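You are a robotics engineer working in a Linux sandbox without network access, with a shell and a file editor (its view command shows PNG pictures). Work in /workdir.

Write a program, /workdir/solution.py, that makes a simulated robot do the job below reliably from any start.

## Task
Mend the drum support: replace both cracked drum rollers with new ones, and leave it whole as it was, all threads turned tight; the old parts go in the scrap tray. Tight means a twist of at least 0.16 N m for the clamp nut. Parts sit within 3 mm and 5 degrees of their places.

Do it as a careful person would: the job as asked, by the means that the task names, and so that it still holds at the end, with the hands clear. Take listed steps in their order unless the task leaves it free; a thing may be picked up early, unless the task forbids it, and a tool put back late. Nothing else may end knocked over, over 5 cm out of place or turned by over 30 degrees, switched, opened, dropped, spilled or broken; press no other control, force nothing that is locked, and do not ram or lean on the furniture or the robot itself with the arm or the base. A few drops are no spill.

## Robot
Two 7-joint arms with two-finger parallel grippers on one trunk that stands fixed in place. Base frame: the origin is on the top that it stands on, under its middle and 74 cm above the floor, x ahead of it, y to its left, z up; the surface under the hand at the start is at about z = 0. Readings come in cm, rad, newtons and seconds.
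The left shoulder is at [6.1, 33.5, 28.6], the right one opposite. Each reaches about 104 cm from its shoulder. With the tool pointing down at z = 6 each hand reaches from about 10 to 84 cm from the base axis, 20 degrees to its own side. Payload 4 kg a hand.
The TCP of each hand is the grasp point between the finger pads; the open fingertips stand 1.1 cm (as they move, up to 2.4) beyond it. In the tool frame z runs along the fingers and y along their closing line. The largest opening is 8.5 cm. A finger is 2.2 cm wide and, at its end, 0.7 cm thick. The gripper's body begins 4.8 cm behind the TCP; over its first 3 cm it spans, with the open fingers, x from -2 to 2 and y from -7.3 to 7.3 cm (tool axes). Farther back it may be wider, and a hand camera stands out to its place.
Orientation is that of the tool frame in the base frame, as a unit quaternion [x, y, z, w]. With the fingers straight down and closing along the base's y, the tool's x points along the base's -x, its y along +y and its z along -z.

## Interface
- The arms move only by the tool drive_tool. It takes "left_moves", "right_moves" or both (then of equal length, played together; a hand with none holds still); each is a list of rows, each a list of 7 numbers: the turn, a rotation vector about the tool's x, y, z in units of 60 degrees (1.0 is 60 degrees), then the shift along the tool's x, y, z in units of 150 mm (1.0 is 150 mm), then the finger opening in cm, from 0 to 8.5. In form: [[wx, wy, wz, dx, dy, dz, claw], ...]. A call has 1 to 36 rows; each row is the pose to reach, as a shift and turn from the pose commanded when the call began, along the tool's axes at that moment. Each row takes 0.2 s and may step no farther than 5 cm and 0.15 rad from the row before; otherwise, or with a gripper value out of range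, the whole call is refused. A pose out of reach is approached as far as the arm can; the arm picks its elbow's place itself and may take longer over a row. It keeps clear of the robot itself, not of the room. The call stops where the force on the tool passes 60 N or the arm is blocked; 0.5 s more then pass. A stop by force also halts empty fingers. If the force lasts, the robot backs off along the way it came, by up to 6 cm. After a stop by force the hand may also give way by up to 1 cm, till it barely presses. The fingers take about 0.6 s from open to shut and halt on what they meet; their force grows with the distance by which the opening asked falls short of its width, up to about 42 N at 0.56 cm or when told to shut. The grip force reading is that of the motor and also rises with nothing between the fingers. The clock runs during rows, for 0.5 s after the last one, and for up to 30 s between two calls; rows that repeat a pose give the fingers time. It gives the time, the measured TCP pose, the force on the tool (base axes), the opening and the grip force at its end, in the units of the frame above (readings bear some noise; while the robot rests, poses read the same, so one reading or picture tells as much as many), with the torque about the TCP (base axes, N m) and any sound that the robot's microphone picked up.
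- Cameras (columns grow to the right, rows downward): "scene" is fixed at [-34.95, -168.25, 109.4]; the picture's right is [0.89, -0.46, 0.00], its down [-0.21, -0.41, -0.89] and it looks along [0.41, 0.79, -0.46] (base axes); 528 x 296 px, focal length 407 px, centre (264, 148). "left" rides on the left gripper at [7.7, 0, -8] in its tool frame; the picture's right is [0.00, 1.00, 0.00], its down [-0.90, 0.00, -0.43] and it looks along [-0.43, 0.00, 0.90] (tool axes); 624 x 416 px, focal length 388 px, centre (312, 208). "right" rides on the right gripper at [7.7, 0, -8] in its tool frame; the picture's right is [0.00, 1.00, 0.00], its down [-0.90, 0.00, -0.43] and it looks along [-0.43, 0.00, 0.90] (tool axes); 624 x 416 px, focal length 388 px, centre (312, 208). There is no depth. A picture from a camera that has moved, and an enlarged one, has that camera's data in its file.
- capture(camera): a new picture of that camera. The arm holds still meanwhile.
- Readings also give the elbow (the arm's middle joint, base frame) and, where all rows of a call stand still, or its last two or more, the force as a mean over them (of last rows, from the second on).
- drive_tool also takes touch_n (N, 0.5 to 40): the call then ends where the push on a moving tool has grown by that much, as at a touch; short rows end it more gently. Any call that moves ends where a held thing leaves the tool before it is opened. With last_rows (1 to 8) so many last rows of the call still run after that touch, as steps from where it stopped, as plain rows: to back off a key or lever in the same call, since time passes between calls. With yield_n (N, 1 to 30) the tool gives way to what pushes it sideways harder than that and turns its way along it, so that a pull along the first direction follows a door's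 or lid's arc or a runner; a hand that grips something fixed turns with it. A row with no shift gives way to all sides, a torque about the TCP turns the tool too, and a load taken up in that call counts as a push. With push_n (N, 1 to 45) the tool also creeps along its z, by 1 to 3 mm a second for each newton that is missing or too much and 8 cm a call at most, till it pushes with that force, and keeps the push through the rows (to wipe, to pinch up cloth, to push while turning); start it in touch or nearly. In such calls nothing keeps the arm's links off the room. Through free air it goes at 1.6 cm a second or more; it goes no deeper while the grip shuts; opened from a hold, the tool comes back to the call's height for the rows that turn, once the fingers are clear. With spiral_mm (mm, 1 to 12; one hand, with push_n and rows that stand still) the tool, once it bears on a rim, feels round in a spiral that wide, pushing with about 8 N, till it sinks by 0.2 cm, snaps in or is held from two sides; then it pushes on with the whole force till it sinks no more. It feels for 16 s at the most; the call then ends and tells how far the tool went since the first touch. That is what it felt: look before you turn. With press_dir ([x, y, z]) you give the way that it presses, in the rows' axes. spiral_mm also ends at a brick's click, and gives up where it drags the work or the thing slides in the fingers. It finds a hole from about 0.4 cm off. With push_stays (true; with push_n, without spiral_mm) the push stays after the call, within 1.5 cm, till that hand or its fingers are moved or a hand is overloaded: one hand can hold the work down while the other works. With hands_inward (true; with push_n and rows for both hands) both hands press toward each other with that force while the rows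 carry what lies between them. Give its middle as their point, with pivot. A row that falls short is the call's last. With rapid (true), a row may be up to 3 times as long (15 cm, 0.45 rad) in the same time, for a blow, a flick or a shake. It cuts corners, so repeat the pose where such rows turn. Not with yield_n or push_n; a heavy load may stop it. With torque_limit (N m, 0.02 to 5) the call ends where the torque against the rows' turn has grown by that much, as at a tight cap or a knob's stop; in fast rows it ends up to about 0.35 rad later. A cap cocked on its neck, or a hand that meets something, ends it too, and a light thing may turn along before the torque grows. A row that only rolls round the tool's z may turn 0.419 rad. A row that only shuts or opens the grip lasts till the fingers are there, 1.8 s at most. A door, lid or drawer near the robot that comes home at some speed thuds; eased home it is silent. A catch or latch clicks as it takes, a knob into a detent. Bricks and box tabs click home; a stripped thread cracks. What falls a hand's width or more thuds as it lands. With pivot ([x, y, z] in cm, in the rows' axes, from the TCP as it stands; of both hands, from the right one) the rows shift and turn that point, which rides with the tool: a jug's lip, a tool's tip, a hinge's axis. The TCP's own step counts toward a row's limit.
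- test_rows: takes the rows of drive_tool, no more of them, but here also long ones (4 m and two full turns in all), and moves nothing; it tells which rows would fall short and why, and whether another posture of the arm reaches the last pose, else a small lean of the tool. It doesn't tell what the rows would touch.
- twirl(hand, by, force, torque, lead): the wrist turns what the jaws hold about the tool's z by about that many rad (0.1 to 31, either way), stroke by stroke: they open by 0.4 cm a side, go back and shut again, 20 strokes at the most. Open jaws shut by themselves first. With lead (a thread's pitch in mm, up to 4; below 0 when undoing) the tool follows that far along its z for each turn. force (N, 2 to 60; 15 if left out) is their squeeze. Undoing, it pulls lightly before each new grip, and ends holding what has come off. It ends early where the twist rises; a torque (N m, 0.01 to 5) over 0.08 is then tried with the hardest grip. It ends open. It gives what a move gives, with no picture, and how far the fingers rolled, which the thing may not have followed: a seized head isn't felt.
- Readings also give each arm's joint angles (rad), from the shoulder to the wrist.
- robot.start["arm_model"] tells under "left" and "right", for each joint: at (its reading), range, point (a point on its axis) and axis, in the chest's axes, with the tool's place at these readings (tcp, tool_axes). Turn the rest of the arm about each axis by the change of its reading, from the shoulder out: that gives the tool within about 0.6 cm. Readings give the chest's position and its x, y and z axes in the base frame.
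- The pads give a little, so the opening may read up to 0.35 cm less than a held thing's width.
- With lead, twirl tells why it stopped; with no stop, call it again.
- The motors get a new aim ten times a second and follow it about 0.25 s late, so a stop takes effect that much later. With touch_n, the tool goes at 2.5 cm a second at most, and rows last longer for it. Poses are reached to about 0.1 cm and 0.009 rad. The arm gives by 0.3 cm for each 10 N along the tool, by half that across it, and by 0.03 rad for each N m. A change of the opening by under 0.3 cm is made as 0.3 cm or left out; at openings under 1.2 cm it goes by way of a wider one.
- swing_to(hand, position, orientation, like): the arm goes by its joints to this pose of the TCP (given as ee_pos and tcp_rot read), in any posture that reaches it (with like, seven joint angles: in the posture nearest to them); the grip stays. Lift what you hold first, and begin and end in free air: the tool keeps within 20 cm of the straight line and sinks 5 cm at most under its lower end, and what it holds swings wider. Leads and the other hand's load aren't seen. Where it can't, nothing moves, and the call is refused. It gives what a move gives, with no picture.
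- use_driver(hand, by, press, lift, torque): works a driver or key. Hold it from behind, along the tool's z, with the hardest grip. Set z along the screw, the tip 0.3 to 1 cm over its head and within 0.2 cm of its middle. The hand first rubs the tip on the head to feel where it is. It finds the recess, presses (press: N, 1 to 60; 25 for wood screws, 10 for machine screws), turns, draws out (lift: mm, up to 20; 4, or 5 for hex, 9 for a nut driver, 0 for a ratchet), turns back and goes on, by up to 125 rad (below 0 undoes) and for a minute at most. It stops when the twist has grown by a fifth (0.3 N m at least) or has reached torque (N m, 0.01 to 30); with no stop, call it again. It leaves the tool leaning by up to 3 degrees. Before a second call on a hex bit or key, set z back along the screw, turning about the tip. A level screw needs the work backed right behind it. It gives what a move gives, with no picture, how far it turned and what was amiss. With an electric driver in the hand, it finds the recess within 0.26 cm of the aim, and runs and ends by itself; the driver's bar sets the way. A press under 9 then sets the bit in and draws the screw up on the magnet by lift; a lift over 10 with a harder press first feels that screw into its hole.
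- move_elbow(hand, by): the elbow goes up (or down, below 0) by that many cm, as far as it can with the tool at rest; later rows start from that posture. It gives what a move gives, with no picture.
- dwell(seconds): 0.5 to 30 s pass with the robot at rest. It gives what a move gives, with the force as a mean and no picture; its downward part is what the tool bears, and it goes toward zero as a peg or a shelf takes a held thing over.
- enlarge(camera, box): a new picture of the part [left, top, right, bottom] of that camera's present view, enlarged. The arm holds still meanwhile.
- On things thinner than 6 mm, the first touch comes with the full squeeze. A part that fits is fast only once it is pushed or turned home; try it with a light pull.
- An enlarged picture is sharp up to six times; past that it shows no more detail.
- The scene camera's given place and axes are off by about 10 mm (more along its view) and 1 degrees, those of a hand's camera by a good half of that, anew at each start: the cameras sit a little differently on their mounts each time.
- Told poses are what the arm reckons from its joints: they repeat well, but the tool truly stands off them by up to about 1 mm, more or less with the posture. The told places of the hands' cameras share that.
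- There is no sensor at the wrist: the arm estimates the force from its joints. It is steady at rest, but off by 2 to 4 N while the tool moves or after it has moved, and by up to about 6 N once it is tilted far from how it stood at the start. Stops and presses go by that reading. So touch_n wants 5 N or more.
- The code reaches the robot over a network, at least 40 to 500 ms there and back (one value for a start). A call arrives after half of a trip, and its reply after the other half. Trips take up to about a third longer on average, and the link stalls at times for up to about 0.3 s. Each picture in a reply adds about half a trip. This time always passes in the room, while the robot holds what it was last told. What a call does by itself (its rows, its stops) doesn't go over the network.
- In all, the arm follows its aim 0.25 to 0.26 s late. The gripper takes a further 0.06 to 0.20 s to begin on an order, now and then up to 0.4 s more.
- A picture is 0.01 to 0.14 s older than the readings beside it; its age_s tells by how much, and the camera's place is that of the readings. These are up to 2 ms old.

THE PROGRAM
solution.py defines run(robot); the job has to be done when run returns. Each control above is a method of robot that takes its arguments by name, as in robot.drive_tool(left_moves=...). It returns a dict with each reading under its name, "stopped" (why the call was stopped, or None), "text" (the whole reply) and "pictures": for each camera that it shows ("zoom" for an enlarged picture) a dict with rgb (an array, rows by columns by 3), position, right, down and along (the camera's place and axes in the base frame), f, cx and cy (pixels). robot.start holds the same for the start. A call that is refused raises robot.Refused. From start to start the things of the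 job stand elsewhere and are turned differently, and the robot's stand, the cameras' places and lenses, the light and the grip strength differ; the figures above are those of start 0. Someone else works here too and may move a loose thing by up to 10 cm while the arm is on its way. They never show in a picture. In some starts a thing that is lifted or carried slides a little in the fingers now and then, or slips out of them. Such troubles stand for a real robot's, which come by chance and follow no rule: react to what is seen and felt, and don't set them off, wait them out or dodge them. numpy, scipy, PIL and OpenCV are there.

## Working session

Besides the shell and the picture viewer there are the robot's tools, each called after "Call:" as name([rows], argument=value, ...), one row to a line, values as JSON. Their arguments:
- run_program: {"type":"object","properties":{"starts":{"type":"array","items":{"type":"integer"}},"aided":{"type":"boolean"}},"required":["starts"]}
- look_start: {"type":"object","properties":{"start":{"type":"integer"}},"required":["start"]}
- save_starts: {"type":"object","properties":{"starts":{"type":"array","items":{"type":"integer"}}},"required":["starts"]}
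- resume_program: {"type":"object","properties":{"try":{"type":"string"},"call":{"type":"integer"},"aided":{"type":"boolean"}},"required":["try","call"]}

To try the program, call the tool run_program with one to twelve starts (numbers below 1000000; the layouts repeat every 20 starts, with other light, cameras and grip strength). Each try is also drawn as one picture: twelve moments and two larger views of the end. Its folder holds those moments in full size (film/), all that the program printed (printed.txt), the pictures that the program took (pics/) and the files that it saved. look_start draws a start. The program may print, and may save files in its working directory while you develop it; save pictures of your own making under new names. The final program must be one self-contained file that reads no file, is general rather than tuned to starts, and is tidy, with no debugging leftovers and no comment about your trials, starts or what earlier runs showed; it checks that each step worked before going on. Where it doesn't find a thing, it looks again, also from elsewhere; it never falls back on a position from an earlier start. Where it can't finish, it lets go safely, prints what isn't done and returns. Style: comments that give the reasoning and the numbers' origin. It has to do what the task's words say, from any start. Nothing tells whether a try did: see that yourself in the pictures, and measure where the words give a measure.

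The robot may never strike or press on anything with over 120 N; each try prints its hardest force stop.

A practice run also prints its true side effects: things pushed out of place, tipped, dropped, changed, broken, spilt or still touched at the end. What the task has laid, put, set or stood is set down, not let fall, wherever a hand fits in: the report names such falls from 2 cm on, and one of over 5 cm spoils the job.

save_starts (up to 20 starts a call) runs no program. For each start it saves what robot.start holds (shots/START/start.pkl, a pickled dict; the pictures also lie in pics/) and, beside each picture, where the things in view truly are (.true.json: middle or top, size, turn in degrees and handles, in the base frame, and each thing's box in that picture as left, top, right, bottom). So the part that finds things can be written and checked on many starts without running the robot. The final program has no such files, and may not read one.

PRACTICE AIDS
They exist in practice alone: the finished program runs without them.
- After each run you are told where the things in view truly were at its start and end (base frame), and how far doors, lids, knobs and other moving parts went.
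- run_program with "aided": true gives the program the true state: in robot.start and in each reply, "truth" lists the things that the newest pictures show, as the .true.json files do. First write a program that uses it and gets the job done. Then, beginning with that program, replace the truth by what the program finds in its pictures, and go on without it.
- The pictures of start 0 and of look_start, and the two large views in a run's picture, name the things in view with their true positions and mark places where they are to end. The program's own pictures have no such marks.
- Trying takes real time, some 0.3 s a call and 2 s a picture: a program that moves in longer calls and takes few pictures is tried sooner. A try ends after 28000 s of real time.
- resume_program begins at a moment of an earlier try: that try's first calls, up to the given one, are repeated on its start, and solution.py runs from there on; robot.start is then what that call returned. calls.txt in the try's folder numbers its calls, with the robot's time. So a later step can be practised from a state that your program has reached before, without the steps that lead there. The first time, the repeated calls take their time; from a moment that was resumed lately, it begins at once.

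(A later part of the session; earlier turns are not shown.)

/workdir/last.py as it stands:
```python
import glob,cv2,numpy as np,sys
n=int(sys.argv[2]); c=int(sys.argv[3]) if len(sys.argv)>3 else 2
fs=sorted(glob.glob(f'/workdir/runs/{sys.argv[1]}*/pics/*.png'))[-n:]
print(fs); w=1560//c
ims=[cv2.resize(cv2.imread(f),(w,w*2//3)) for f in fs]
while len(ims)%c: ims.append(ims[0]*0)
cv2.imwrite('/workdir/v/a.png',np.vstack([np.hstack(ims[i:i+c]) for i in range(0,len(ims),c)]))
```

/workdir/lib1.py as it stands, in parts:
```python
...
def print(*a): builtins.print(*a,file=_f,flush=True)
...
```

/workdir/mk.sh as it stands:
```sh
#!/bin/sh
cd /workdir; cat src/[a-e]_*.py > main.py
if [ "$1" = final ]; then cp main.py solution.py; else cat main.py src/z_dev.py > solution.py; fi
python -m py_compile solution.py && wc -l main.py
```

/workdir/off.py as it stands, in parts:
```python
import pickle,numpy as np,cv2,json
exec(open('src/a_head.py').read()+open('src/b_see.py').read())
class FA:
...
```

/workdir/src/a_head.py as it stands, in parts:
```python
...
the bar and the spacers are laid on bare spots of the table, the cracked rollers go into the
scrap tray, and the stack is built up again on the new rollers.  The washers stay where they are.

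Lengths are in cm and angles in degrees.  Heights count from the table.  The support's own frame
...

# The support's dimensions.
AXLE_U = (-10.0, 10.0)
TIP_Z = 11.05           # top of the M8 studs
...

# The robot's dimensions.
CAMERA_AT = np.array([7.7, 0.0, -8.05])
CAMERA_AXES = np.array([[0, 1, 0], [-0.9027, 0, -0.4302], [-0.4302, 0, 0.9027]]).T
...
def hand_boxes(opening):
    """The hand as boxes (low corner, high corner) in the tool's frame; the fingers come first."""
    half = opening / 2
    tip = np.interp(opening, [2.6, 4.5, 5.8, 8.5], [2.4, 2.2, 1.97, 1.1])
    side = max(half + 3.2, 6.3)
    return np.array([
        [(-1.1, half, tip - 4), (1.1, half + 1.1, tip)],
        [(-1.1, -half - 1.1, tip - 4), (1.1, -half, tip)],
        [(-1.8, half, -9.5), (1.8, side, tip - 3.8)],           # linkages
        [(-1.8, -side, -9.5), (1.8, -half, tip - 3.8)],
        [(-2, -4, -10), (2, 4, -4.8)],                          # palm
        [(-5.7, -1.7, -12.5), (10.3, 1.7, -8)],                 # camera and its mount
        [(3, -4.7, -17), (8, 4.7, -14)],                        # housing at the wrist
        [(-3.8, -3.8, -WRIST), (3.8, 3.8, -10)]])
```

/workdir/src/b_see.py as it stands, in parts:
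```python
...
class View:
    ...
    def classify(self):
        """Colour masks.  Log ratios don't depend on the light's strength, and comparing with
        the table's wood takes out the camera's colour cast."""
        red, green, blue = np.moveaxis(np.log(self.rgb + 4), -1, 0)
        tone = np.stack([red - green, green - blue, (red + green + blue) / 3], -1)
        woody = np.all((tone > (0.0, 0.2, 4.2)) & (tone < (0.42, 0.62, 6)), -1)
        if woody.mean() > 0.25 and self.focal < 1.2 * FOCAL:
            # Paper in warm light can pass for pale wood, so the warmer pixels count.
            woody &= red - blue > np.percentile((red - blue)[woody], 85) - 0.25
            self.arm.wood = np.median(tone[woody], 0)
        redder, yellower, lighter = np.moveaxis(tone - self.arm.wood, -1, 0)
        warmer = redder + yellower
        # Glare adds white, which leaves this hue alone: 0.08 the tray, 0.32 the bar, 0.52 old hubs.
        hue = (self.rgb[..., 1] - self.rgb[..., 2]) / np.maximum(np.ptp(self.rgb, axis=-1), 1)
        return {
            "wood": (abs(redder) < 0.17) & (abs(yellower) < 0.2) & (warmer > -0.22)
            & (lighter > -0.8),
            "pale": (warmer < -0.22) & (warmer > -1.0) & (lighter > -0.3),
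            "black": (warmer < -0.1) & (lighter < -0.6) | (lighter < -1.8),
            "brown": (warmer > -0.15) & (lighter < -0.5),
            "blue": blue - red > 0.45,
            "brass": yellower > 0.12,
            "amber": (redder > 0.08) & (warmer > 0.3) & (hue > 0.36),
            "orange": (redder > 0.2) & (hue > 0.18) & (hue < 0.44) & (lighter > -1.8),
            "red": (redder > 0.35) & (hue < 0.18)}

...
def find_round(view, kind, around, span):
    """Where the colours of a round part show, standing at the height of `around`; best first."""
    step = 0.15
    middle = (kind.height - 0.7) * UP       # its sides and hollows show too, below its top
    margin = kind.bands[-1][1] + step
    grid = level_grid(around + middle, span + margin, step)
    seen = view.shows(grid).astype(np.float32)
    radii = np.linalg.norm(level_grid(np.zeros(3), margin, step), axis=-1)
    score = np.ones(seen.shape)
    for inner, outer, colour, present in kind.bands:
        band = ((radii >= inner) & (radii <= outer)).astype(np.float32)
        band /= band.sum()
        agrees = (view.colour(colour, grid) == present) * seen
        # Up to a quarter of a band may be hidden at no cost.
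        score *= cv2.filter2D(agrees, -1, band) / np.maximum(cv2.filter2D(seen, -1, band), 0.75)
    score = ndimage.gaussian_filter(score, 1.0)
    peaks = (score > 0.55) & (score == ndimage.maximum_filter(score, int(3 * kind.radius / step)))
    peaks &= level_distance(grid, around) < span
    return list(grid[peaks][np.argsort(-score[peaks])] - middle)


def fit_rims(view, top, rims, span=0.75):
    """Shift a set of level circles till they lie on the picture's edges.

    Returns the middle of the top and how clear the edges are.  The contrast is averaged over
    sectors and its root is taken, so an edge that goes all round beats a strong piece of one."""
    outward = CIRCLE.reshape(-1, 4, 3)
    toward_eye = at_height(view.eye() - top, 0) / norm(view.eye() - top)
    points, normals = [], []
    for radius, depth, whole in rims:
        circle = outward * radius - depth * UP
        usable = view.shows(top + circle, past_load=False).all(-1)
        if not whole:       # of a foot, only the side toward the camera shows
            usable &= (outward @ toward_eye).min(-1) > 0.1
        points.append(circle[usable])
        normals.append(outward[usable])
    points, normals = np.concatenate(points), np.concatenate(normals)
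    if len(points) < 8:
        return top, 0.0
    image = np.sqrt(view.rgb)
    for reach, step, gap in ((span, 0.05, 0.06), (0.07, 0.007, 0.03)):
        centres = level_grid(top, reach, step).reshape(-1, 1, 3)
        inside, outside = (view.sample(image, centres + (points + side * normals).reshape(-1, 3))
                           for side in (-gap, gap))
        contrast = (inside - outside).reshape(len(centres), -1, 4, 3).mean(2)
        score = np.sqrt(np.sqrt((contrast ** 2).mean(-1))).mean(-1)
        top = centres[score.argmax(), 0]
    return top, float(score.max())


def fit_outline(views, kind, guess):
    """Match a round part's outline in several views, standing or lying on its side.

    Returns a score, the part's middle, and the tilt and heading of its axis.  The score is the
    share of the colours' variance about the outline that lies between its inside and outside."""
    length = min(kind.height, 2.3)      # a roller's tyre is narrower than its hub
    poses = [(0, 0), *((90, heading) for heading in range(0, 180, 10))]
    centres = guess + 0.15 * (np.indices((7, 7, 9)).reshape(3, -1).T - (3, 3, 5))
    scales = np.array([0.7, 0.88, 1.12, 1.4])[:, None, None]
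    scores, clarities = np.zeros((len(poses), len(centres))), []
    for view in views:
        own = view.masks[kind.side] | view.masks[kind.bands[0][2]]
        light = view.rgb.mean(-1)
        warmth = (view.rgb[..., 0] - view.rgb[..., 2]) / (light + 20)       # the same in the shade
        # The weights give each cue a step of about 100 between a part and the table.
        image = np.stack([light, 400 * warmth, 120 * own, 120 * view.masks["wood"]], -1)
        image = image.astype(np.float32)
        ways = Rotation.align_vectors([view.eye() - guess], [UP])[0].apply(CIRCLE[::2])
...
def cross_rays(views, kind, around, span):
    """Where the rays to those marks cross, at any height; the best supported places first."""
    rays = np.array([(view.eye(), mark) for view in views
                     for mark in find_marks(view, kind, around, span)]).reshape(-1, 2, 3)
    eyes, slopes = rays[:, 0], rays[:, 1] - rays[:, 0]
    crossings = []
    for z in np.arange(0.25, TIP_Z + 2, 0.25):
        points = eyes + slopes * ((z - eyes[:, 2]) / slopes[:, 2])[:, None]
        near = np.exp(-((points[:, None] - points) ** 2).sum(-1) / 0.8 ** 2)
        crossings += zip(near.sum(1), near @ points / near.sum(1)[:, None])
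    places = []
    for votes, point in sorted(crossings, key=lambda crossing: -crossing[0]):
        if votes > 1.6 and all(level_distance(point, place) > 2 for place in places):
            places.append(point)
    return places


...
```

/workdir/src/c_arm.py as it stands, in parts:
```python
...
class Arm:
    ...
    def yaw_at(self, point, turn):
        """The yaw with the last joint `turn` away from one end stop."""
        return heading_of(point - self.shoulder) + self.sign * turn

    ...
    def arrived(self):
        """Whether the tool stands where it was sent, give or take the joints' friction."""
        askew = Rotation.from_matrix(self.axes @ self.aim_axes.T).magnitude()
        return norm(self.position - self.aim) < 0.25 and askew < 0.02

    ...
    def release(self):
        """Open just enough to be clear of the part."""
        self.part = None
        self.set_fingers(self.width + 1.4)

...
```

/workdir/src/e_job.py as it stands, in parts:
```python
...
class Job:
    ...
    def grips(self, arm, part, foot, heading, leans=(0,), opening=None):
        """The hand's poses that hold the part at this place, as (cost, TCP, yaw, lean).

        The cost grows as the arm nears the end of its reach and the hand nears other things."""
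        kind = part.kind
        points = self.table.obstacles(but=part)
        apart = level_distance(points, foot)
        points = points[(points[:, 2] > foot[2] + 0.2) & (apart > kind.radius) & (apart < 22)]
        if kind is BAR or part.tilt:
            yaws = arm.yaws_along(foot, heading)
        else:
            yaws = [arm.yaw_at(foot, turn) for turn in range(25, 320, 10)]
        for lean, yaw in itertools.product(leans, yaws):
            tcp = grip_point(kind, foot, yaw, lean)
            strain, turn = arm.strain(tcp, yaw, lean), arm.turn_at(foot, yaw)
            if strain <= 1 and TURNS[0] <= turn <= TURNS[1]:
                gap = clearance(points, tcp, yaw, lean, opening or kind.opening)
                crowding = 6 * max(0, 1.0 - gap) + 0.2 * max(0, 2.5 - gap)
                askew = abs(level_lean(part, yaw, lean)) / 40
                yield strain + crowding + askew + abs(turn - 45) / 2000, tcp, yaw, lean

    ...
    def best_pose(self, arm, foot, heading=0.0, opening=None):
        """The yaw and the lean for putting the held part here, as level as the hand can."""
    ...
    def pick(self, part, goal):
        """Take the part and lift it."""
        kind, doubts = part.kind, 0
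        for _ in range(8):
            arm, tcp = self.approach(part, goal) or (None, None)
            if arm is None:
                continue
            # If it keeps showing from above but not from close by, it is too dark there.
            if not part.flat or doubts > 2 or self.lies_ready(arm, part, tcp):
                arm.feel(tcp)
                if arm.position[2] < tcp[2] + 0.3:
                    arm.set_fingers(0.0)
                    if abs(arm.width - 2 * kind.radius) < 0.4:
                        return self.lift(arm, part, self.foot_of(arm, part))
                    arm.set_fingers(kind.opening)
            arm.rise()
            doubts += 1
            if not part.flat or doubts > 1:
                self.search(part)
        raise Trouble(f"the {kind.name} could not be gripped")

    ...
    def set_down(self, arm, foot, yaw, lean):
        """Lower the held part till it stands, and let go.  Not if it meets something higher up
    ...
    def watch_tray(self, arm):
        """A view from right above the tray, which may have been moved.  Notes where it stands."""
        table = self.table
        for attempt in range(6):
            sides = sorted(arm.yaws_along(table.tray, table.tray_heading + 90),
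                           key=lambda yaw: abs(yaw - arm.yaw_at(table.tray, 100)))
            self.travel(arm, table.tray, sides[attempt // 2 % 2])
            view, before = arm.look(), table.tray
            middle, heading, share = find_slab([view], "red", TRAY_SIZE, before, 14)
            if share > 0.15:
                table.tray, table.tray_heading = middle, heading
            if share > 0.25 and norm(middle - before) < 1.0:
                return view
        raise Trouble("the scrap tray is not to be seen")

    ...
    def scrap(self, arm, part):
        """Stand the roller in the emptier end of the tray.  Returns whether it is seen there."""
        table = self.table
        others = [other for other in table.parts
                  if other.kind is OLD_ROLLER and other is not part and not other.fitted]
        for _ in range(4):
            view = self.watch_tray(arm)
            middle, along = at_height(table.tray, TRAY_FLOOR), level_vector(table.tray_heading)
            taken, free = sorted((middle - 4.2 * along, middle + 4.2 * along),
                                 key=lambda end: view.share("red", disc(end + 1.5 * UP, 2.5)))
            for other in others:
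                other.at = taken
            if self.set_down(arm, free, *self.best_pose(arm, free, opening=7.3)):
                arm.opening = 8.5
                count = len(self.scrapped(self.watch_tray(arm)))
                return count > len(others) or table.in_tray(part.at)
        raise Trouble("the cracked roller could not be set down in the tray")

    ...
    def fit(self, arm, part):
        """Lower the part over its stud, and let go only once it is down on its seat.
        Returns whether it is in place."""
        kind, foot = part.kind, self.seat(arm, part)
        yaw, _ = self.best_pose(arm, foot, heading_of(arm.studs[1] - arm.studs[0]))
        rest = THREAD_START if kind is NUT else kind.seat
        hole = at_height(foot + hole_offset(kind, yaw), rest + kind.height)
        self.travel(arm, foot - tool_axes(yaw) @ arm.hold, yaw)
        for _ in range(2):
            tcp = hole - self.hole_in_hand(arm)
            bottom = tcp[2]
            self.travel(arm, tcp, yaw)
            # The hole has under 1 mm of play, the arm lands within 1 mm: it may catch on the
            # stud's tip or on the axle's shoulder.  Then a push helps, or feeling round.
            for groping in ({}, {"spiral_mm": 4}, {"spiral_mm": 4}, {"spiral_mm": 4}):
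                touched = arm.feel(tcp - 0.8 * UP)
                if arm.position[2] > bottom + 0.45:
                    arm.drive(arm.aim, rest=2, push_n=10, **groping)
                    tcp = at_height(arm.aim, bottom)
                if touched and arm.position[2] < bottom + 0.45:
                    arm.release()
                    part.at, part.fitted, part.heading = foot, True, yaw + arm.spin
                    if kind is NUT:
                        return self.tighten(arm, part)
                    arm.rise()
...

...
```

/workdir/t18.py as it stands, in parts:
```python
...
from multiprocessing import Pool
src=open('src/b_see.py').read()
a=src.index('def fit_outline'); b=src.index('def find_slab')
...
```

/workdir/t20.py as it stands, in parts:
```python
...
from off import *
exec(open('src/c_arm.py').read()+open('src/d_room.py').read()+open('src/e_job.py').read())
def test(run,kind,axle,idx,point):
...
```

```bash
cd /workdir; python - <<'EOF'
def sub(f,old,new):
    f='src/'+f
    s=open(f).read(); assert s.count(old)==1,(f,old,s.count(old)); open(f,'w').write(s.replace(old,new))
A,B,C,D,E='a_head.py','b_see.py','c_arm.py','d_room.py','e_job.py'
sub(A,'''scrap tray, and the stack is built up again on the new rollers.  The washers stay where they are.
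''','''scrap tray, and the stack is built up again on the new rollers.  The washers stay on their axles;
one that clings to an old roller is stripped off before that roller leaves its stud.
''')
sub(A,"# The support's dimensions.\n","# The dimensions of the support and of what goes with it, as measured on the things themselves.\n")
sub(A,"# The robot's dimensions.\n","# The robot's dimensions, from its description and its arm model.\n")
sub(A,'''    tip = np.interp(opening, [2.6, 4.5, 5.8, 8.5], [2.4, 2.2, 1.97, 1.1])
''','''    # The fingers swing forward as they shut: their tips stand 1.1 to 2.4 beyond the TCP.
    tip = np.interp(opening, [2.6, 4.5, 5.8, 8.5], [2.4, 2.2, 1.97, 1.1])
''')
sub(B,'''        the table's wood takes out the camera's colour cast."""''','''        the table's wood takes out the camera's colour cast.  Each limit lies in the gap between
        the tones of two materials."""''')
sub(B,'''    score = ndimage.gaussian_filter(score, 1.0)
    peaks = (score > 0.55)''','''    score = ndimage.gaussian_filter(score, 1.0)
    # With three quarters of each of the two bands right, the score is 0.56.
    peaks = (score > 0.55)''')
sub(B,'''    for reach, step, gap in ((span, 0.05, 0.06), (0.07, 0.007, 0.03)):
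''','''    for reach, step, gap in ((span, 0.05, 0.06), (0.07, 0.007, 0.03)):      # coarse, then fine
''')
sub(B,'''    scales = np.array([0.7, 0.88, 1.12, 1.4])[:, None, None]
''','''    scales = np.array([0.7, 0.88, 1.12, 1.4])[:, None, None]    # two rings inside, two outside
''')
sub(B,'''        if votes > 1.6 and all(''','''        # It takes two rays to cross; one that passes within 0.6 cm adds 0.6 or more.
        if votes > 1.6 and all(''')
sub(C,'''        """The yaw with the last joint `turn` away from one end stop."""''','''        """The yaw with the last joint `turn` away from one end stop; 170 is mid range."""''')
sub(C,'''        """Whether the tool stands where it was sent, give or take the joints' friction."""''','''        """Whether the tool stands where it was sent, within twice the arm's usual error."""''')
sub(C,'''        """Open just enough to be clear of the part."""''','''        """Open just enough to be clear of the part: 0.7 a side, less what the pads gave."""''')
sub(E,'''            taken, free = sorted((middle - 4.2 * along, middle + 4.2 * along),
''','''            # 4.2 from the middle leaves as much room between the rollers as at the tray's ends.
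            taken, free = sorted((middle - 4.2 * along, middle + 4.2 * along),
''')
sub(E,'''            if self.set_down(arm, free, *self.best_pose(arm, free, opening=7.3)):
''','''            # The fingers let go by opening to 7.3 only.
            if self.set_down(arm, free, *self.best_pose(arm, free, opening=7.3)):
''')
sub(E,'''            # stud's tip or on the axle's shoulder.  Then a push helps, or feeling round.
''','''            # stud's tip or on the axle's shoulder.  Then a push helps, or feeling round.
            # Either holds it up by 1 cm or more; its height in the hand is known to 0.3.
''')
sub(E,'''                    if abs(arm.width - 2 * kind.radius) < 0.4:
''','''                    if abs(arm.width - 2 * kind.radius) < 0.4:      # the pads give by 0.35
''')
sub(E,'''            if share > 0.15:
''','''            # From this close the fingers and the held roller hide much of it.
            if share > 0.15:
''')
sub(E,'''        The cost grows as the arm nears the end of its reach and the hand nears other things."""''','''        The cost grows as the arm nears the end of its reach and the hand nears other things.
        A gap of under 1 cm outweighs all else; leaning and turning the wrist cost little."""''')
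EOF
./mk.sh final; awk 'length>100{print FNR": "length}' solution.py; sed -n '/^ASIDE/,/def calibrate/p' solution.py | head -40; grep -n -i "trial\|start [0-9]\|truth\|debug\|run [0-9]\|open(" solution.py
```

```text
1437 main.py
ASIDE, SCRAP, FIT = "aside", "scrap", "fit"
MOST_SLIDE = 0.6        # of a part's height: the pads overlap its side by that much
MOST_LEAN = 32          # the camera, lowered that far, is still 1 cm above the TCP
# Views of a stud for the calibration: height, turn, shift ahead and shift sideways.  The turns
# tell the camera's place from the stud's, and the heights and shifts its tilt from its place.
NEAR_VIEWS = ((22, 40, 0, 0), (16, 40, 0, 0), (16, 130, 0, 0), (16, 220, 0, 0), (16, 305, 0, 0),
              (20, 130, 0, 6), (20, 130, 0, -6), (20, 40, 5, 0), (17, 40, -4, 0))
FAR_VIEWS = ((16, 40, 0, 0), (16, 130, 0, 0), (16, 40, -5, 0))
# A search covers 25 cm round each of these (u, n): together, the table within the arms' reach.
SEARCH_PLACES = ((0, -18), (-27, -12), (27, -12), (0, 3), (32, 10), (-30, 10))


def grip_point(kind, foot, yaw, lean=0.0):
    """Where the TCP goes to hold a part that has its foot here."""
    axes = tool_axes(yaw, lean)
    return (foot + kind.height / 2 * UP - (kind.grip - kind.height / 2) * axes[:, 2]
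            + (BAR_OFFSET if kind is BAR else 0) * axes[:, 0])


def level_lean(part, yaw, lean):
    """The lean that brings the part level, with either face up, if it is gripped in this pose."""
    return nearest_turn(lean - part.tilt * round(np.cos(np.radians(yaw - part.heading))), 0, 180)


def hole_offset(kind, yaw):
    """From a part's middle to its hole; of the bar's two, to the one under the camera."""
    return (AXLE_U[0] if kind is BAR else 0) * level_vector(yaw)


class Job:
    def __init__(self, robot):
        self.robot = robot
        self.arms = [Arm(robot, "right"), Arm(robot, "left")]
        self.working = None     # the arm that is over the table; the other one is parked
        self.table = None
        self.doubts = []        # what may be amiss, though the job went on

    # ---- getting about

    def park(self, arm):
```

```bash
cd /workdir; sed -i "s/# 4.2 from the middle leaves as much room between the rollers as at the tray's ends./# 4.2 off the middle leaves 2 cm or more between the rollers and at the tray's ends./" src/e_job.py; ./mk.sh final; md5sum solution.py
```

```text
1437 main.py
f32aeb3cea9fec8f7d14e161ea6119a2  solution.py
```

Call:
run_program(starts=[100,104,105,107,108,110,112,113,115,116,117,119])

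```text
start 100: the program ran to its end; ended at 1619 s after 335 calls; force stops 0; side effects: none; picture: runs/044_start100/film.png
truly, at the start (base frame, cm): tie bar middle [55.0, 0.0, 8.6], turned -90.0 degrees; drum roller middle [44.9, 5.1, 1.5], turned -126.0 degrees; axle spacer middle [55.0, 10.0, 7.5], turned -90.0 degrees; drum roller middle [72.4, 27.6, 1.5], turned 19.0 degrees; axle spacer middle [55.0, -10.0, 7.5], turned -90.0 degrees; clamp nut middle [55.0, 10.0, 9.9], turned -90.0 degrees; clamp nut middle [55.0, -10.0, 9.9], turned -90.0 degrees; cracked drum roller middle [55.0, 10.0, 5.3], turned -90.0 degrees; cracked drum roller middle [55.0, -10.0, 5.3], turned -90.0 degrees; scrap top [55.0, -29.0, 0.4], turned -90.0 degrees; scrap tray middle [55.0, -29.0, 1.5], turned -90.0 degrees
truly, at the end (base frame, cm): tie bar middle [55.0, 0.0, 8.6], turned -90.0 degrees; drum roller middle [55.0, -10.0, 5.3], turned -152.0 degrees; axle spacer middle [55.1, 10.0, 7.5], turned -93.0 degrees; drum roller middle [55.1, 10.0, 5.3], turned -2.0 degrees; axle spacer middle [55.1, -10.0, 7.5], turned -88.0 degrees; clamp nut middle [55.0, 10.0, 9.9], turned 88.0 degrees; clamp nut middle [55.0, -10.0, 9.9], turned -86.0 degrees; cracked drum roller middle [50.8, -28.9, 1.9], turned -116.0 degrees; cracked drum roller middle [59.3, -29.0, 1.9], turned -101.0 degrees; scrap top [55.1, -29.0, 0.4], turned -90.0 degrees; scrap tray middle [55.1, -29.0, 1.5], turned -90.0 degrees; leaflet middle [82.0, -10.6, 13.3], turned -83.0 degrees
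Both rollers are replaced, the nuts are tight and the old rollers are in the tray.

start 104: the program ran to its end; ended at 1443 s after 325 calls; force stops 0; side effects: none; picture: runs/044_start104/film.png
truly, at the start (base frame, cm): tie bar middle [60.0, 0.0, 8.6], turned -90.0 degrees; drum roller middle [45.4, 30.0, 1.5], turned 24.0 degrees; axle spacer middle [60.0, 10.0, 7.5], turned -90.0 degrees; drum roller middle [70.3, 24.6, 1.5], turned 116.0 degrees; axle spacer middle [60.0, -10.0, 7.5], turned -90.0 degrees; clamp nut middle [60.0, 10.0, 9.9], turned -90.0 degrees; clamp nut middle [60.0, -10.0, 9.9], turned -90.0 degrees; cracked drum roller middle [60.0, 10.0, 5.3], turned -90.0 degrees; cracked drum roller middle [60.0, -10.0, 5.3], turned -90.0 degrees; scrap top [60.0, -29.0, 0.4], turned -90.0 degrees; scrap tray middle [60.0, -29.0, 1.5], turned -90.0 degrees
truly, at the end (base frame, cm): tie bar middle [60.1, 0.0, 8.6], turned -90.0 degrees; drum roller middle [60.1, 10.0, 5.3], turned 5.0 degrees; axle spacer middle [60.1, 10.0, 7.5], turned -20.0 degrees; drum roller middle [60.0, -10.0, 5.3], turned 85.0 degrees; axle spacer middle [60.1, -10.0, 7.5], turned -88.0 degrees; clamp nut middle [60.0, 10.0, 9.9], turned 109.0 degrees; clamp nut middle [60.0, -10.0, 9.9], turned -88.0 degrees; cracked drum roller middle [55.8, -28.9, 1.9], turned -113.0 degrees; cracked drum roller middle [64.5, -29.2, 1.9], turned -99.0 degrees; scrap top [60.1, -29.0, 0.4], turned -90.0 degrees; scrap tray middle [60.1, -29.0, 1.5], turned -90.0 degrees
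Both rollers are replaced, the nuts are tight and the old rollers are in the tray.

start 105: the program ran to its end; ended at 1494 s after 325 calls; force stops 0; side effects: none; picture: runs/044_start105/film.png
truly, at the start (base frame, cm): tie bar middle [55.0, 5.0, 8.6], turned -90.0 degrees; drum roller middle [51.3, 41.8, 1.5], turned 71.0 degrees; axle spacer middle [55.0, 15.0, 7.5], turned -90.0 degrees; drum roller middle [62.9, 26.6, 1.5], turned -30.0 degrees; axle spacer middle [55.0, -5.0, 7.5], turned -90.0 degrees; clamp nut middle [55.0, 15.0, 9.9], turned -90.0 degrees; clamp nut middle [55.0, -5.0, 9.9], turned -90.0 degrees; cracked drum roller middle [55.0, 15.0, 5.3], turned -90.0 degrees; cracked drum roller middle [55.0, -5.0, 5.3], turned -90.0 degrees; scrap top [55.0, -24.0, 0.4], turned -90.0 degrees; scrap tray middle [55.0, -24.0, 1.5], turned -90.0 degrees
truly, at the end (base frame, cm): tie bar middle [55.1, 5.0, 8.6], turned -90.0 degrees; drum roller middle [55.0, 14.9, 5.3], turned 40.0 degrees; axle spacer middle [55.0, 15.0, 7.5], turned -88.0 degrees; drum roller middle [55.1, -5.0, 5.3], turned -61.0 degrees; axle spacer middle [54.9, -5.0, 7.5], turned -83.0 degrees; clamp nut middle [55.0, 15.0, 9.9], turned 93.0 degrees; clamp nut middle [55.0, -5.0, 9.9], turned -83.0 degrees; cracked drum roller middle [51.1, -24.1, 1.9], turned -123.0 degrees; cracked drum roller middle [59.2, -24.1, 1.9], turned -101.0 degrees; scrap top [55.1, -24.0, 0.4], turned -90.0 degrees; scrap tray middle [55.1, -24.0, 1.5], turned -90.0 degrees
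Both rollers are replaced, the nuts are tight and the old rollers are in the tray.

start 107: the program ran to its end; ended at 1578 s after 339 calls; force stops 0; side effects: none; picture: runs/044_start107/film.png
truly, at the start (base frame, cm): tie bar middle [35.4, 14.1, 8.6], turned -45.0 degrees; drum roller middle [30.8, 4.0, 1.5], turned -98.0 degrees; drum roller middle [13.3, 15.8, 1.5], turned 99.0 degrees; axle spacer middle [42.4, 7.1, 7.5], turned -45.0 degrees; clamp nut middle [28.3, 21.2, 9.9], turned -45.0 degrees; clamp nut middle [42.4, 7.1, 9.9], turned -45.0 degrees; cracked drum roller middle [28.3, 21.2, 5.3], turned -45.0 degrees; cracked drum roller middle [42.4, 7.1, 5.3], turned -45.0 degrees; scrap top [55.9, -6.4, 0.4], turned -45.0 degrees; leaflet middle [44.2, 37.3, 13.3], turned -48.0 degrees; scrap tray middle [55.9, -6.4, 1.5], turned -45.0 degrees
truly, at the end (base frame, cm): tie bar middle [35.4, 14.2, 8.6], turned -45.0 degrees; drum roller middle [42.4, 7.1, 5.3], turned -120.0 degrees; axle spacer middle [28.3, 21.2, 7.5], turned -76.0 degrees; drum roller middle [28.3, 21.2, 5.3], turned 80.0 degrees; axle spacer middle [42.5, 7.1, 7.5], turned -48.0 degrees; clamp nut middle [28.3, 21.2, 9.9], turned -44.0 degrees; clamp nut middle [42.4, 7.1, 9.9], turned 123.0 degrees; cracked drum roller middle [53.3, -9.5, 1.9], turned -176.0 degrees; cracked drum roller middle [58.8, -3.4, 1.9], turned -154.0 degrees; scrap top [56.0, -6.3, 0.4], turned -45.0 degrees; leaflet middle [44.2, 37.3, 13.3], turned -48.0 degrees; scrap tray middle [56.0, -6.3, 1.5], turned -45.0 degrees
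Both rollers are replaced, the nuts are tight and the old rollers are in the tray.

start 108: the program ran to its end; ended at 1479 s after 342 calls; force stops 0; side effects: none; picture: runs/044_start108/film.png
truly, at the start (base frame, cm): tie bar middle [55.0, 5.0, 8.6], turned -90.0 degrees; drum roller middle [62.7, 25.4, 1.5], turned -32.0 degrees; axle spacer middle [55.0, 15.0, 7.5], turned -90.0 degrees; drum roller middle [66.8, 49.5, 1.5], turned 92.0 degrees; axle spacer middle [55.0, -5.0, 7.5], turned -90.0 degrees; clamp nut middle [55.0, 15.0, 9.9], turned -90.0 degrees; clamp nut middle [55.0, -5.0, 9.9], turned -90.0 degrees; cracked drum roller middle [55.0, 15.0, 5.3], turned -90.0 degrees; cracked drum roller middle [55.0, -5.0, 5.3], turned -90.0 degrees; scrap top [55.0, -24.0, 0.4], turned -90.0 degrees; scrap tray middle [55.0, -24.0, 1.5], turned -90.0 degrees
truly, at the end (base frame, cm): tie bar middle [55.0, 4.9, 8.6], turned -90.0 degrees; drum roller middle [55.0, -4.9, 5.3], turned -68.0 degrees; axle spacer middle [54.9, 15.0, 7.5], turned -89.0 degrees; drum roller middle [54.9, 15.0, 5.3], turned 57.0 degrees; clamp nut middle [55.0, 15.0, 9.9], turned 91.0 degrees; clamp nut middle [55.0, -5.0, 9.9], turned -83.0 degrees; cracked drum roller middle [51.1, -24.1, 1.9], turned -123.0 degrees; cracked drum roller middle [59.1, -24.1, 1.9], turned -100.0 degrees; scrap top [55.1, -24.0, 0.4], turned -90.0 degrees; scrap tray middle [55.1, -24.0, 1.5], turned -90.0 degrees; leaflet middle [83.4, -5.7, 13.3], turned -90.0 degrees
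Both rollers are replaced, the nuts are tight and the old rollers are in the tray.

start 110: the program ran to its end; ended at 1606 s after 334 calls; force stops 0; side effects: none; picture: runs/044_start110/film.png
truly, at the start (base frame, cm): tie bar middle [35.4, 7.1, 8.6], turned -45.0 degrees; drum roller middle [25.5, 0.7, 1.5], turned -58.0 degrees; drum roller middle [16.6, 26.2, 1.5], turned -11.0 degrees; axle spacer middle [42.4, 0.0, 7.5], turned -45.0 degrees; clamp nut middle [42.4, 0.0, 9.9], turned -45.0 degrees; cracked drum roller middle [28.3, 14.1, 5.3], turned -45.0 degrees; cracked drum roller middle [42.4, 0.0, 5.3], turned -45.0 degrees; scrap top [55.9, -13.4, 0.4], turned -45.0 degrees; leaflet middle [55.3, 29.7, 13.3], turned -51.0 degrees; scrap tray middle [55.9, -13.4, 1.5], turned -45.0 degrees
truly, at the end (base frame, cm): tie bar middle [35.4, 7.1, 8.6], turned -45.0 degrees; drum roller middle [42.5, 0.0, 5.3], turned -76.0 degrees; axle spacer middle [28.3, 14.2, 7.5], turned -47.0 degrees; drum roller middle [28.3, 14.2, 5.3], turned -177.0 degrees; axle spacer middle [42.4, 0.0, 7.5], turned -28.0 degrees; clamp nut middle [28.3, 14.1, 9.9], turned -47.0 degrees; clamp nut middle [42.4, 0.0, 9.9], turned -37.0 degrees; cracked drum roller middle [53.2, -16.7, 1.9], turned -170.0 degrees; cracked drum roller middle [59.0, -10.3, 1.9], turned -143.0 degrees; scrap top [55.9, -13.4, 0.4], turned -45.0 degrees; scrap tray middle [55.9, -13.4, 1.5], turned -45.0 degrees; leaflet middle [55.3, 29.7, 13.3], turned -51.0 degrees
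Both rollers are replaced, the nuts are tight and the old rollers are in the tray.

start 112: the program ran to its end; ended at 1711 s after 357 calls; force stops 0; side effects: none; picture: runs/044_start112/film.png
truly, at the start (base frame, cm): tie bar middle [60.0, 0.0, 8.6], turned -90.0 degrees; drum roller middle [71.4, 7.0, 1.5], turned -74.0 degrees; axle spacer middle [60.0, 10.0, 7.5], turned -90.0 degrees; drum roller middle [79.0, 39.1, 1.5], turned 106.0 degrees; axle spacer middle [60.0, -10.0, 7.5], turned -90.0 degrees; clamp nut middle [60.0, 10.0, 9.9], turned -90.0 degrees; clamp nut middle [60.0, -10.0, 9.9], turned -90.0 degrees; cracked drum roller middle [60.0, 10.0, 5.3], turned -90.0 degrees; cracked drum roller middle [60.0, -10.0, 5.3], turned -90.0 degrees; scrap top [60.0, -29.0, 0.4], turned -90.0 degrees; scrap tray middle [60.0, -29.0, 1.5], turned -90.0 degrees
truly, at the end (base frame, cm): tie bar middle [60.0, 0.0, 8.6], turned -90.0 degrees; drum roller middle [60.0, -10.0, 5.3], turned -146.0 degrees; axle spacer middle [60.0, 10.0, 7.5], turned -91.0 degrees; drum roller middle [60.0, 10.0, 5.3], turned -132.0 degrees; axle spacer middle [60.0, -10.1, 7.5], turned -90.0 degrees; clamp nut middle [60.0, 10.0, 9.9], turned 90.0 degrees; clamp nut middle [60.0, -10.0, 9.9], turned -89.0 degrees; cracked drum roller middle [55.8, -29.0, 1.9], turned -114.0 degrees; cracked drum roller middle [64.3, -29.0, 1.9], turned -100.0 degrees; scrap top [60.1, -29.0, 0.4], turned -90.0 degrees; scrap tray middle [60.1, -29.0, 1.5], turned -90.0 degrees
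Both rollers are replaced, the nuts are tight and the old rollers are in the tray.

start 113: the program ran to its end; ended at 1480 s after 323 calls; force stops 0; side effects: none; picture: runs/044_start113/film.png
truly, at the start (base frame, cm): tie bar middle [60.0, -5.0, 8.6], turned -90.0 degrees; drum roller middle [52.6, -10.0, 1.5], turned -112.0 degrees; axle spacer middle [60.0, 5.0, 7.5], turned -90.0 degrees; drum roller middle [64.3, 29.0, 1.5], turned -69.0 degrees; axle spacer middle [60.0, -15.0, 7.5], turned -90.0 degrees; clamp nut middle [60.0, 5.0, 9.9], turned -90.0 degrees; clamp nut middle [60.0, -15.0, 9.9], turned -90.0 degrees; cracked drum roller middle [60.0, 5.0, 5.3], turned -90.0 degrees; cracked drum roller middle [60.0, -15.0, 5.3], turned -90.0 degrees; scrap top [60.0, -34.0, 0.4], turned -90.0 degrees; scrap tray middle [60.0, -34.0, 1.5], turned -90.0 degrees
truly, at the end (base frame, cm): tie bar middle [59.9, -5.0, 8.6], turned -90.0 degrees; drum roller middle [60.0, -15.0, 5.3], turned -140.0 degrees; axle spacer middle [60.0, 5.0, 7.5], turned -95.0 degrees; drum roller middle [60.0, 5.1, 5.3], turned -91.0 degrees; axle spacer middle [60.1, -15.0, 7.5], turned -94.0 degrees; clamp nut middle [60.0, 5.0, 9.9], turned 86.0 degrees; clamp nut middle [60.0, -15.0, 9.9], turned -94.0 degrees; cracked drum roller middle [55.8, -34.0, 1.9], turned -105.0 degrees; cracked drum roller middle [64.2, -34.0, 1.9], turned -89.0 degrees; scrap top [60.2, -34.0, 0.4], turned -90.0 degrees; scrap tray middle [60.2, -34.0, 1.5], turned -90.0 degrees
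Both rollers are replaced, the nuts are tight and the old rollers are in the tray.

start 115: the program ran to its end; ended at 1959 s after 453 calls; force stops 0; side effects: none; picture: runs/044_start115/film.png
truly, at the start (base frame, cm): tie bar middle [60.0, 0.0, 8.6], turned -90.0 degrees; drum roller middle [59.2, 28.4, 1.5], turned 52.0 degrees; axle spacer middle [60.0, 10.0, 7.5], turned -90.0 degrees; drum roller middle [64.1, 40.5, 1.5], turned 112.0 degrees; axle spacer middle [60.0, -10.0, 7.5], turned -90.0 degrees; clamp nut middle [60.0, 10.0, 9.9], turned -90.0 degrees; clamp nut middle [60.0, -10.0, 9.9], turned -90.0 degrees; cracked drum roller middle [60.0, 10.0, 5.3], turned -90.0 degrees; cracked drum roller middle [60.0, -10.0, 5.3], turned -90.0 degrees; scrap top [60.0, -29.0, 0.4], turned -90.0 degrees; scrap tray middle [60.0, -29.0, 1.5], turned -90.0 degrees
truly, at the end (base frame, cm): tie bar middle [60.1, 0.0, 8.6], turned -90.0 degrees; drum roller middle [60.0, -10.0, 5.3], turned 18.0 degrees; axle spacer middle [60.0, 10.1, 7.5], turned -91.0 degrees; drum roller middle [60.1, 10.0, 5.3], turned 82.0 degrees; axle spacer middle [60.0, -10.0, 7.5], turned -89.0 degrees; clamp nut middle [60.0, 10.0, 9.9], turned -61.0 degrees; clamp nut middle [60.0, -10.0, 9.9], turned -89.0 degrees; cracked drum roller middle [55.8, -29.0, 1.9], turned -114.0 degrees; cracked drum roller middle [64.4, -28.9, 1.9], turned -100.0 degrees; scrap top [60.2, -29.0, 0.4], turned -90.0 degrees; scrap tray middle [60.2, -29.0, 1.5], turned -90.0 degrees; leaflet middle [87.6, -1.3, 13.3], turned -72.0 degrees
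the cracked roller slipped out of the fingers; looking for it
Both rollers are replaced, the nuts are tight and the old rollers are in the tray.

start 116: the program ran to its end; ended at 1549 s after 341 calls; force stops 0; side effects: none; picture: runs/044_start116/film.png
truly, at the start (base frame, cm): tie bar middle [55.0, -5.0, 8.6], turned -90.0 degrees; drum roller middle [57.6, 16.0, 1.5], turned 24.0 degrees; axle spacer middle [55.0, 5.0, 7.5], turned -90.0 degrees; drum roller middle [37.6, 5.1, 1.5], turned -73.0 degrees; axle spacer middle [55.0, -15.0, 7.5], turned -90.0 degrees; clamp nut middle [55.0, 5.0, 9.9], turned -90.0 degrees; clamp nut middle [55.0, -15.0, 9.9], turned -90.0 degrees; cracked drum roller middle [55.0, 5.0, 5.3], turned -90.0 degrees; cracked drum roller middle [55.0, -15.0, 5.3], turned -90.0 degrees; scrap top [55.0, -34.0, 0.4], turned -90.0 degrees; scrap tray middle [55.0, -34.0, 1.5], turned -90.0 degrees
truly, at the end (base frame, cm): tie bar middle [55.0, -5.0, 8.6], turned -90.0 degrees; drum roller middle [55.0, 5.1, 5.3], turned -66.0 degrees; axle spacer middle [55.1, 5.0, 7.5], turned -59.0 degrees; drum roller middle [55.1, -15.0, 5.3], turned -103.0 degrees; axle spacer middle [55.0, -15.1, 7.5], turned -92.0 degrees; clamp nut middle [55.0, 5.0, 9.9], turned 68.0 degrees; clamp nut middle [55.0, -15.0, 9.9], turned -92.0 degrees; cracked drum roller middle [50.8, -34.1, 1.9], turned -109.0 degrees; cracked drum roller middle [59.4, -34.1, 1.9], turned -91.0 degrees; scrap top [55.2, -34.0, 0.4], turned -90.0 degrees; scrap tray middle [55.2, -34.0, 1.5], turned -90.0 degrees
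Both rollers are replaced, the nuts are tight and the old rollers are in the tray.

start 117: the program ran to its end; ended at 1554 s after 329 calls; force stops 0; side effects: none; picture: runs/044_start117/film.png
truly, at the start (base frame, cm): tie bar middle [55.0, 5.0, 8.6], turned -90.0 degrees; drum roller middle [67.3, 26.8, 1.5], turned -132.0 degrees; axle spacer middle [55.0, 15.0, 7.5], turned -90.0 degrees; drum roller middle [53.8, 48.6, 1.5], turned -66.0 degrees; axle spacer middle [55.0, -5.0, 7.5], turned -90.0 degrees; clamp nut middle [55.0, 15.0, 9.9], turned -90.0 degrees; clamp nut middle [55.0, -5.0, 9.9], turned -90.0 degrees; cracked drum roller middle [55.0, 15.0, 5.3], turned -90.0 degrees; cracked drum roller middle [55.0, -5.0, 5.3], turned -90.0 degrees; scrap top [55.0, -24.0, 0.4], turned -90.0 degrees; scrap tray middle [55.0, -24.0, 1.5], turned -90.0 degrees
truly, at the end (base frame, cm): tie bar middle [55.0, 4.9, 8.6], turned -90.0 degrees; drum roller middle [55.0, -5.1, 5.3], turned -164.0 degrees; axle spacer middle [55.0, 15.1, 7.5], turned -89.0 degrees; drum roller middle [55.0, 15.0, 5.3], turned -104.0 degrees; axle spacer middle [55.1, -5.0, 7.5], turned -60.0 degrees; clamp nut middle [55.0, 15.0, 9.9], turned 92.0 degrees; clamp nut middle [55.0, -5.0, 9.9], turned -82.0 degrees; cracked drum roller middle [51.0, -24.1, 1.9], turned -123.0 degrees; cracked drum roller middle [59.4, -23.9, 1.9], turned -100.0 degrees; scrap top [55.1, -24.0, 0.4], turned -90.0 degrees; scrap tray middle [55.1, -24.0, 1.5], turned -90.0 degrees; leaflet middle [83.6, -6.8, 13.3], turned -97.0 degrees
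Both rollers are replaced, the nuts are tight and the old rollers are in the tray.

start 119: the program ran to its end; ended at 1532 s after 361 calls; force stops 0; side effects: none; picture: runs/044_start119/film.png
truly, at the start (base frame, cm): tie bar middle [60.0, 0.0, 8.6], turned -90.0 degrees; drum roller middle [57.3, 21.5, 1.5], turned -15.0 degrees; drum roller middle [74.2, 28.3, 1.5], turned 177.0 degrees; axle spacer middle [60.0, -10.0, 7.5], turned -90.0 degrees; clamp nut middle [60.0, 10.0, 9.9], turned -90.0 degrees; clamp nut middle [60.0, -10.0, 9.9], turned -90.0 degrees; cracked drum roller middle [60.0, 10.0, 5.3], turned -90.0 degrees; cracked drum roller middle [60.0, -10.0, 5.3], turned -90.0 degrees; scrap top [60.0, -29.0, 0.4], turned -90.0 degrees
truly, at the end (base frame, cm): tie bar middle [60.0, -0.1, 8.6], turned -90.0 degrees; drum roller middle [60.1, -10.0, 5.3], turned -71.0 degrees; axle spacer middle [60.0, 10.0, 7.5], turned -91.0 degrees; drum roller middle [60.0, 10.0, 5.3], turned 158.0 degrees; axle spacer middle [60.0, -10.0, 7.5], turned -89.0 degrees; clamp nut middle [60.0, 10.0, 9.9], turned 89.0 degrees; clamp nut middle [60.0, -10.0, 9.9], turned -88.0 degrees; cracked drum roller middle [55.8, -29.0, 1.9], turned -114.0 degrees; cracked drum roller middle [64.3, -28.9, 1.9], turned -99.0 degrees; scrap top [60.1, -29.0, 0.4], turned -90.0 degrees; scrap tray middle [60.1, -29.0, 1.5], turned -90.0 degrees; leaflet middle [87.4, -12.2, 13.3], turned -94.0 degrees
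Both rollers are replaced, the nuts are tight and the old rollers are in the tray.
```

```bash
cd /workdir; cp solution.py final_044.py; head -3 runs/044_start115/calls.txt | cut -c1-200; python - <<'EOF'
import re,collections
for s in (115,104):
    L=open(f'/workdir/runs/044_start{s}/calls.txt').read().strip().split('\n')
    seq=''.join({'drive_tool':'d','capture':'c','enlarge':'e','twirl':'T','move_elbow':'m','swing_to':'S'}.get(next((w for w in ('drive_tool','capture','enlarge','twirl','move_elbow','swing_to') if w in l),''),'?') for l in L)
    print(s,seq)
EOF
ls runs/044_start108/pics | tail -22 | tr '\n' ' '; ls runs/044_start108/film | tr '\n' ' '
```

```text
1 1.1 s drive_tool
2 4.3 s move_elbow
3 7.5 s drive_tool
115 dmddddcdcdcdcdcdcddedededededdedededededededdddddddcdcdcdcdcdcddedededededdedededededededdddddddTTTTddddddddddTTTddddddddddddddddddddddddddddddddSdddddddddddddddddddddddcddcddcdddddddcddddcddcdddddddcddcddcdddddedddddddcddcddddedddddddddddcddcdddddedddddddcddcddddedddddddddddcddcddddedddddddcddcddddedddddTTTdeddcdddcddddedddddddddddddddTdedcdcdcdcdcdcdddcdcdcdcdcdcddddcdcdcdcdcdcddcddcddcddcddcdcdcdcdcdcddcddcddcdcdcdcdcdcddcddddddedddddddddTTTdeddc
104 dddddcdcdcdcdcdcddedededededdedededededddddddcdcdcdcdcdcddededdedededdedededededededddddddddTTTddddddddddTTTdddddddddddddddddddddddddddddddmddddddddddddddddddcddcdddddddcdddddcddcdddddddcdddcddcdddddedddddddcddcddddeddddddddcddcddddeddddddddcddcddddedddddddcddcddddedddddddddddcddcddddedddddddddTTTdedddcddcddddedddddTTTdeddc
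324_left.json 324_left.png 329_zoom.json 329_zoom.png 338_right.json 338_right.png 341_right.json 341_right.png 346_zoom.json 346_zoom.png 360_zoom.json 360_zoom.png 363_left.json 363_left.png 367_left.json 367_left.png 372_zoom.json 372_zoom.png 384_zoom.json 384_zoom.png 387_right.json 387_right.png 00_0s.png 01_27s.png 02_53s.png 03_82s.png 04_110s.png 05_139s.png 06_367s.png 07_561s.png 08_736s.png 09_966s.png 10_1203s.png 11_1479s.png 
```

```bash
cd /workdir; python last.py 044_start108 9 3 >/dev/null
```

```text
(no output)
```

View /workdir/v/a.png

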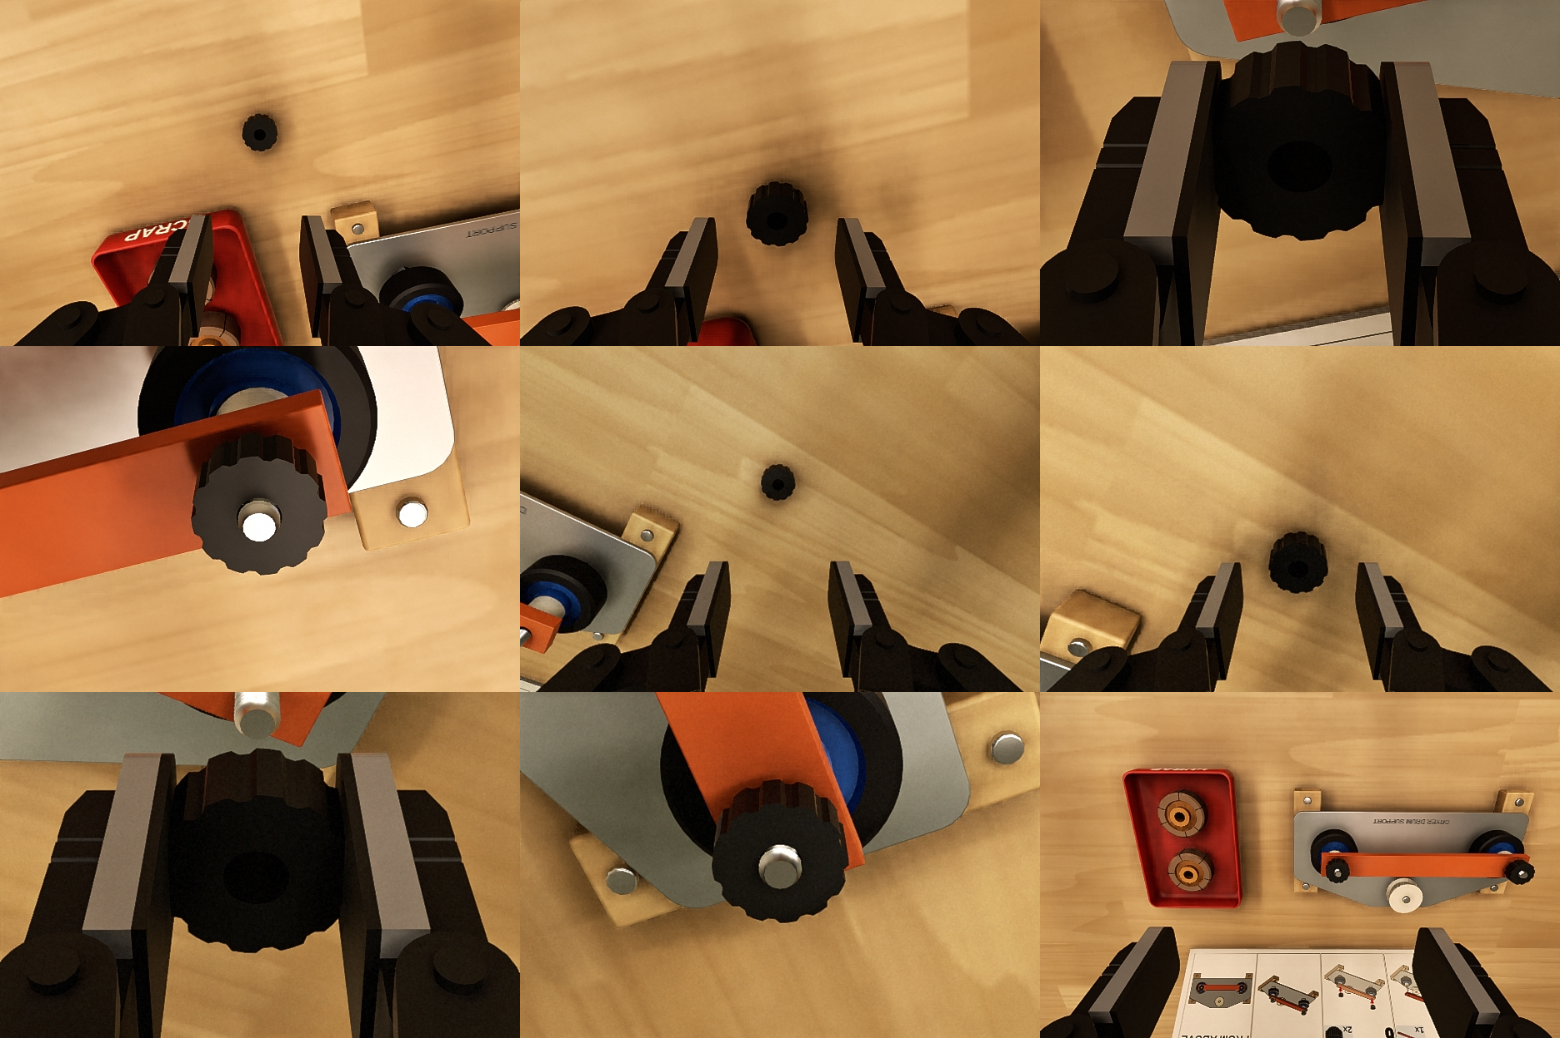

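```bash
cd /workdir; sed -n '305,350p' runs/044_start115/calls.txt | tr '\n' ';' | sed 's/_tool//g'; echo; ls runs/044_start115/pics/*.png | tail -62 | xargs -n1 basename | tr '\n' ' '
```

```text
305 1196.2 s drive;306 1197.3 s drive;307 1260.6 s twirl;308 1323.6 s twirl;309 1372.9 s twirl;310 1375.0 s drive;311 1375.6 s enlarge;312 1380.2 s drive;313 1384.2 s drive;314 1384.6 s capture;315 1386.9 s drive;316 1388.0 s drive;317 1395.6 s drive;318 1396.0 s capture;319 1398.6 s drive;320 1400.5 s drive;321 1404.2 s drive;322 1406.1 s drive;323 1406.5 s enlarge;324 1408.7 s drive;325 1411.4 s drive;326 1412.9 s drive;327 1414.3 s drive;328 1415.8 s drive;329 1417.2 s drive;330 1432.5 s drive;331 1434.0 s drive;332 1435.5 s drive;333 1444.1 s drive;334 1445.5 s drive;335 1447.0 s drive;336 1455.0 s drive;337 1456.5 s drive;338 1457.7 s drive;339 1512.7 s twirl;340 1514.4 s drive;341 1514.8 s enlarge;342 1519.5 s drive;343 1520.0 s capture;344 1522.6 s drive;345 1522.9 s capture;346 1525.7 s drive;347 1526.0 s capture;348 1528.7 s drive;349 1529.2 s capture;350 1532.1 s drive;
244_left.png 250_zoom.png 259_left.png 262_left.png 267_zoom.png 279_right.png 283_right.png 289_zoom.png 297_left.png 300_left.png 306_zoom.png 318_right.png 321_right.png 326_zoom.png 335_right.png 338_right.png 343_zoom.png 355_zoom.png 358_left.png 362_left.png 367_zoom.png 386_zoom.png 388_left.png 391_left.png 393_left.png 395_left.png 397_left.png 399_left.png 403_right.png 405_right.png 407_right.png 409_right.png 411_right.png 413_right.png 418_left.png 420_left.png 422_left.png 424_left.png 426_left.png 429_left.png 432_left.png 435_left.png 438_left.png 441_left.png 444_left.png 446_left.png 448_left.png 450_left.png 452_left.png 454_left.png 457_left.png 460_left.png 464_left.png 466_left.png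 468_left.png 470_left.png 472_left.png 474_left.png 477_left.png 484_zoom.png 500_zoom.png 503_right.png 
```

```bash
cd /workdir; python - <<'EOF'
import cv2,numpy as np
n="358_left 362_left 367_zoom 386_zoom 388_left 393_left 418_left 429_left 432_left 435_left 441_left 457_left 460_left 474_left 477_left 484_zoom".split()
ims=[]
for k in n:
    im=cv2.resize(cv2.imread(f'runs/044_start115/pics/{k}.png'),(390,260)); cv2.putText(im,k,(4,20),0,0.6,(0,255,255),2); ims.append(im)
cv2.imwrite('v/a.png',np.vstack([np.hstack(ims[i:i+4]) for i in range(0,16,4)]))
EOF
```

```text
(no output)
```

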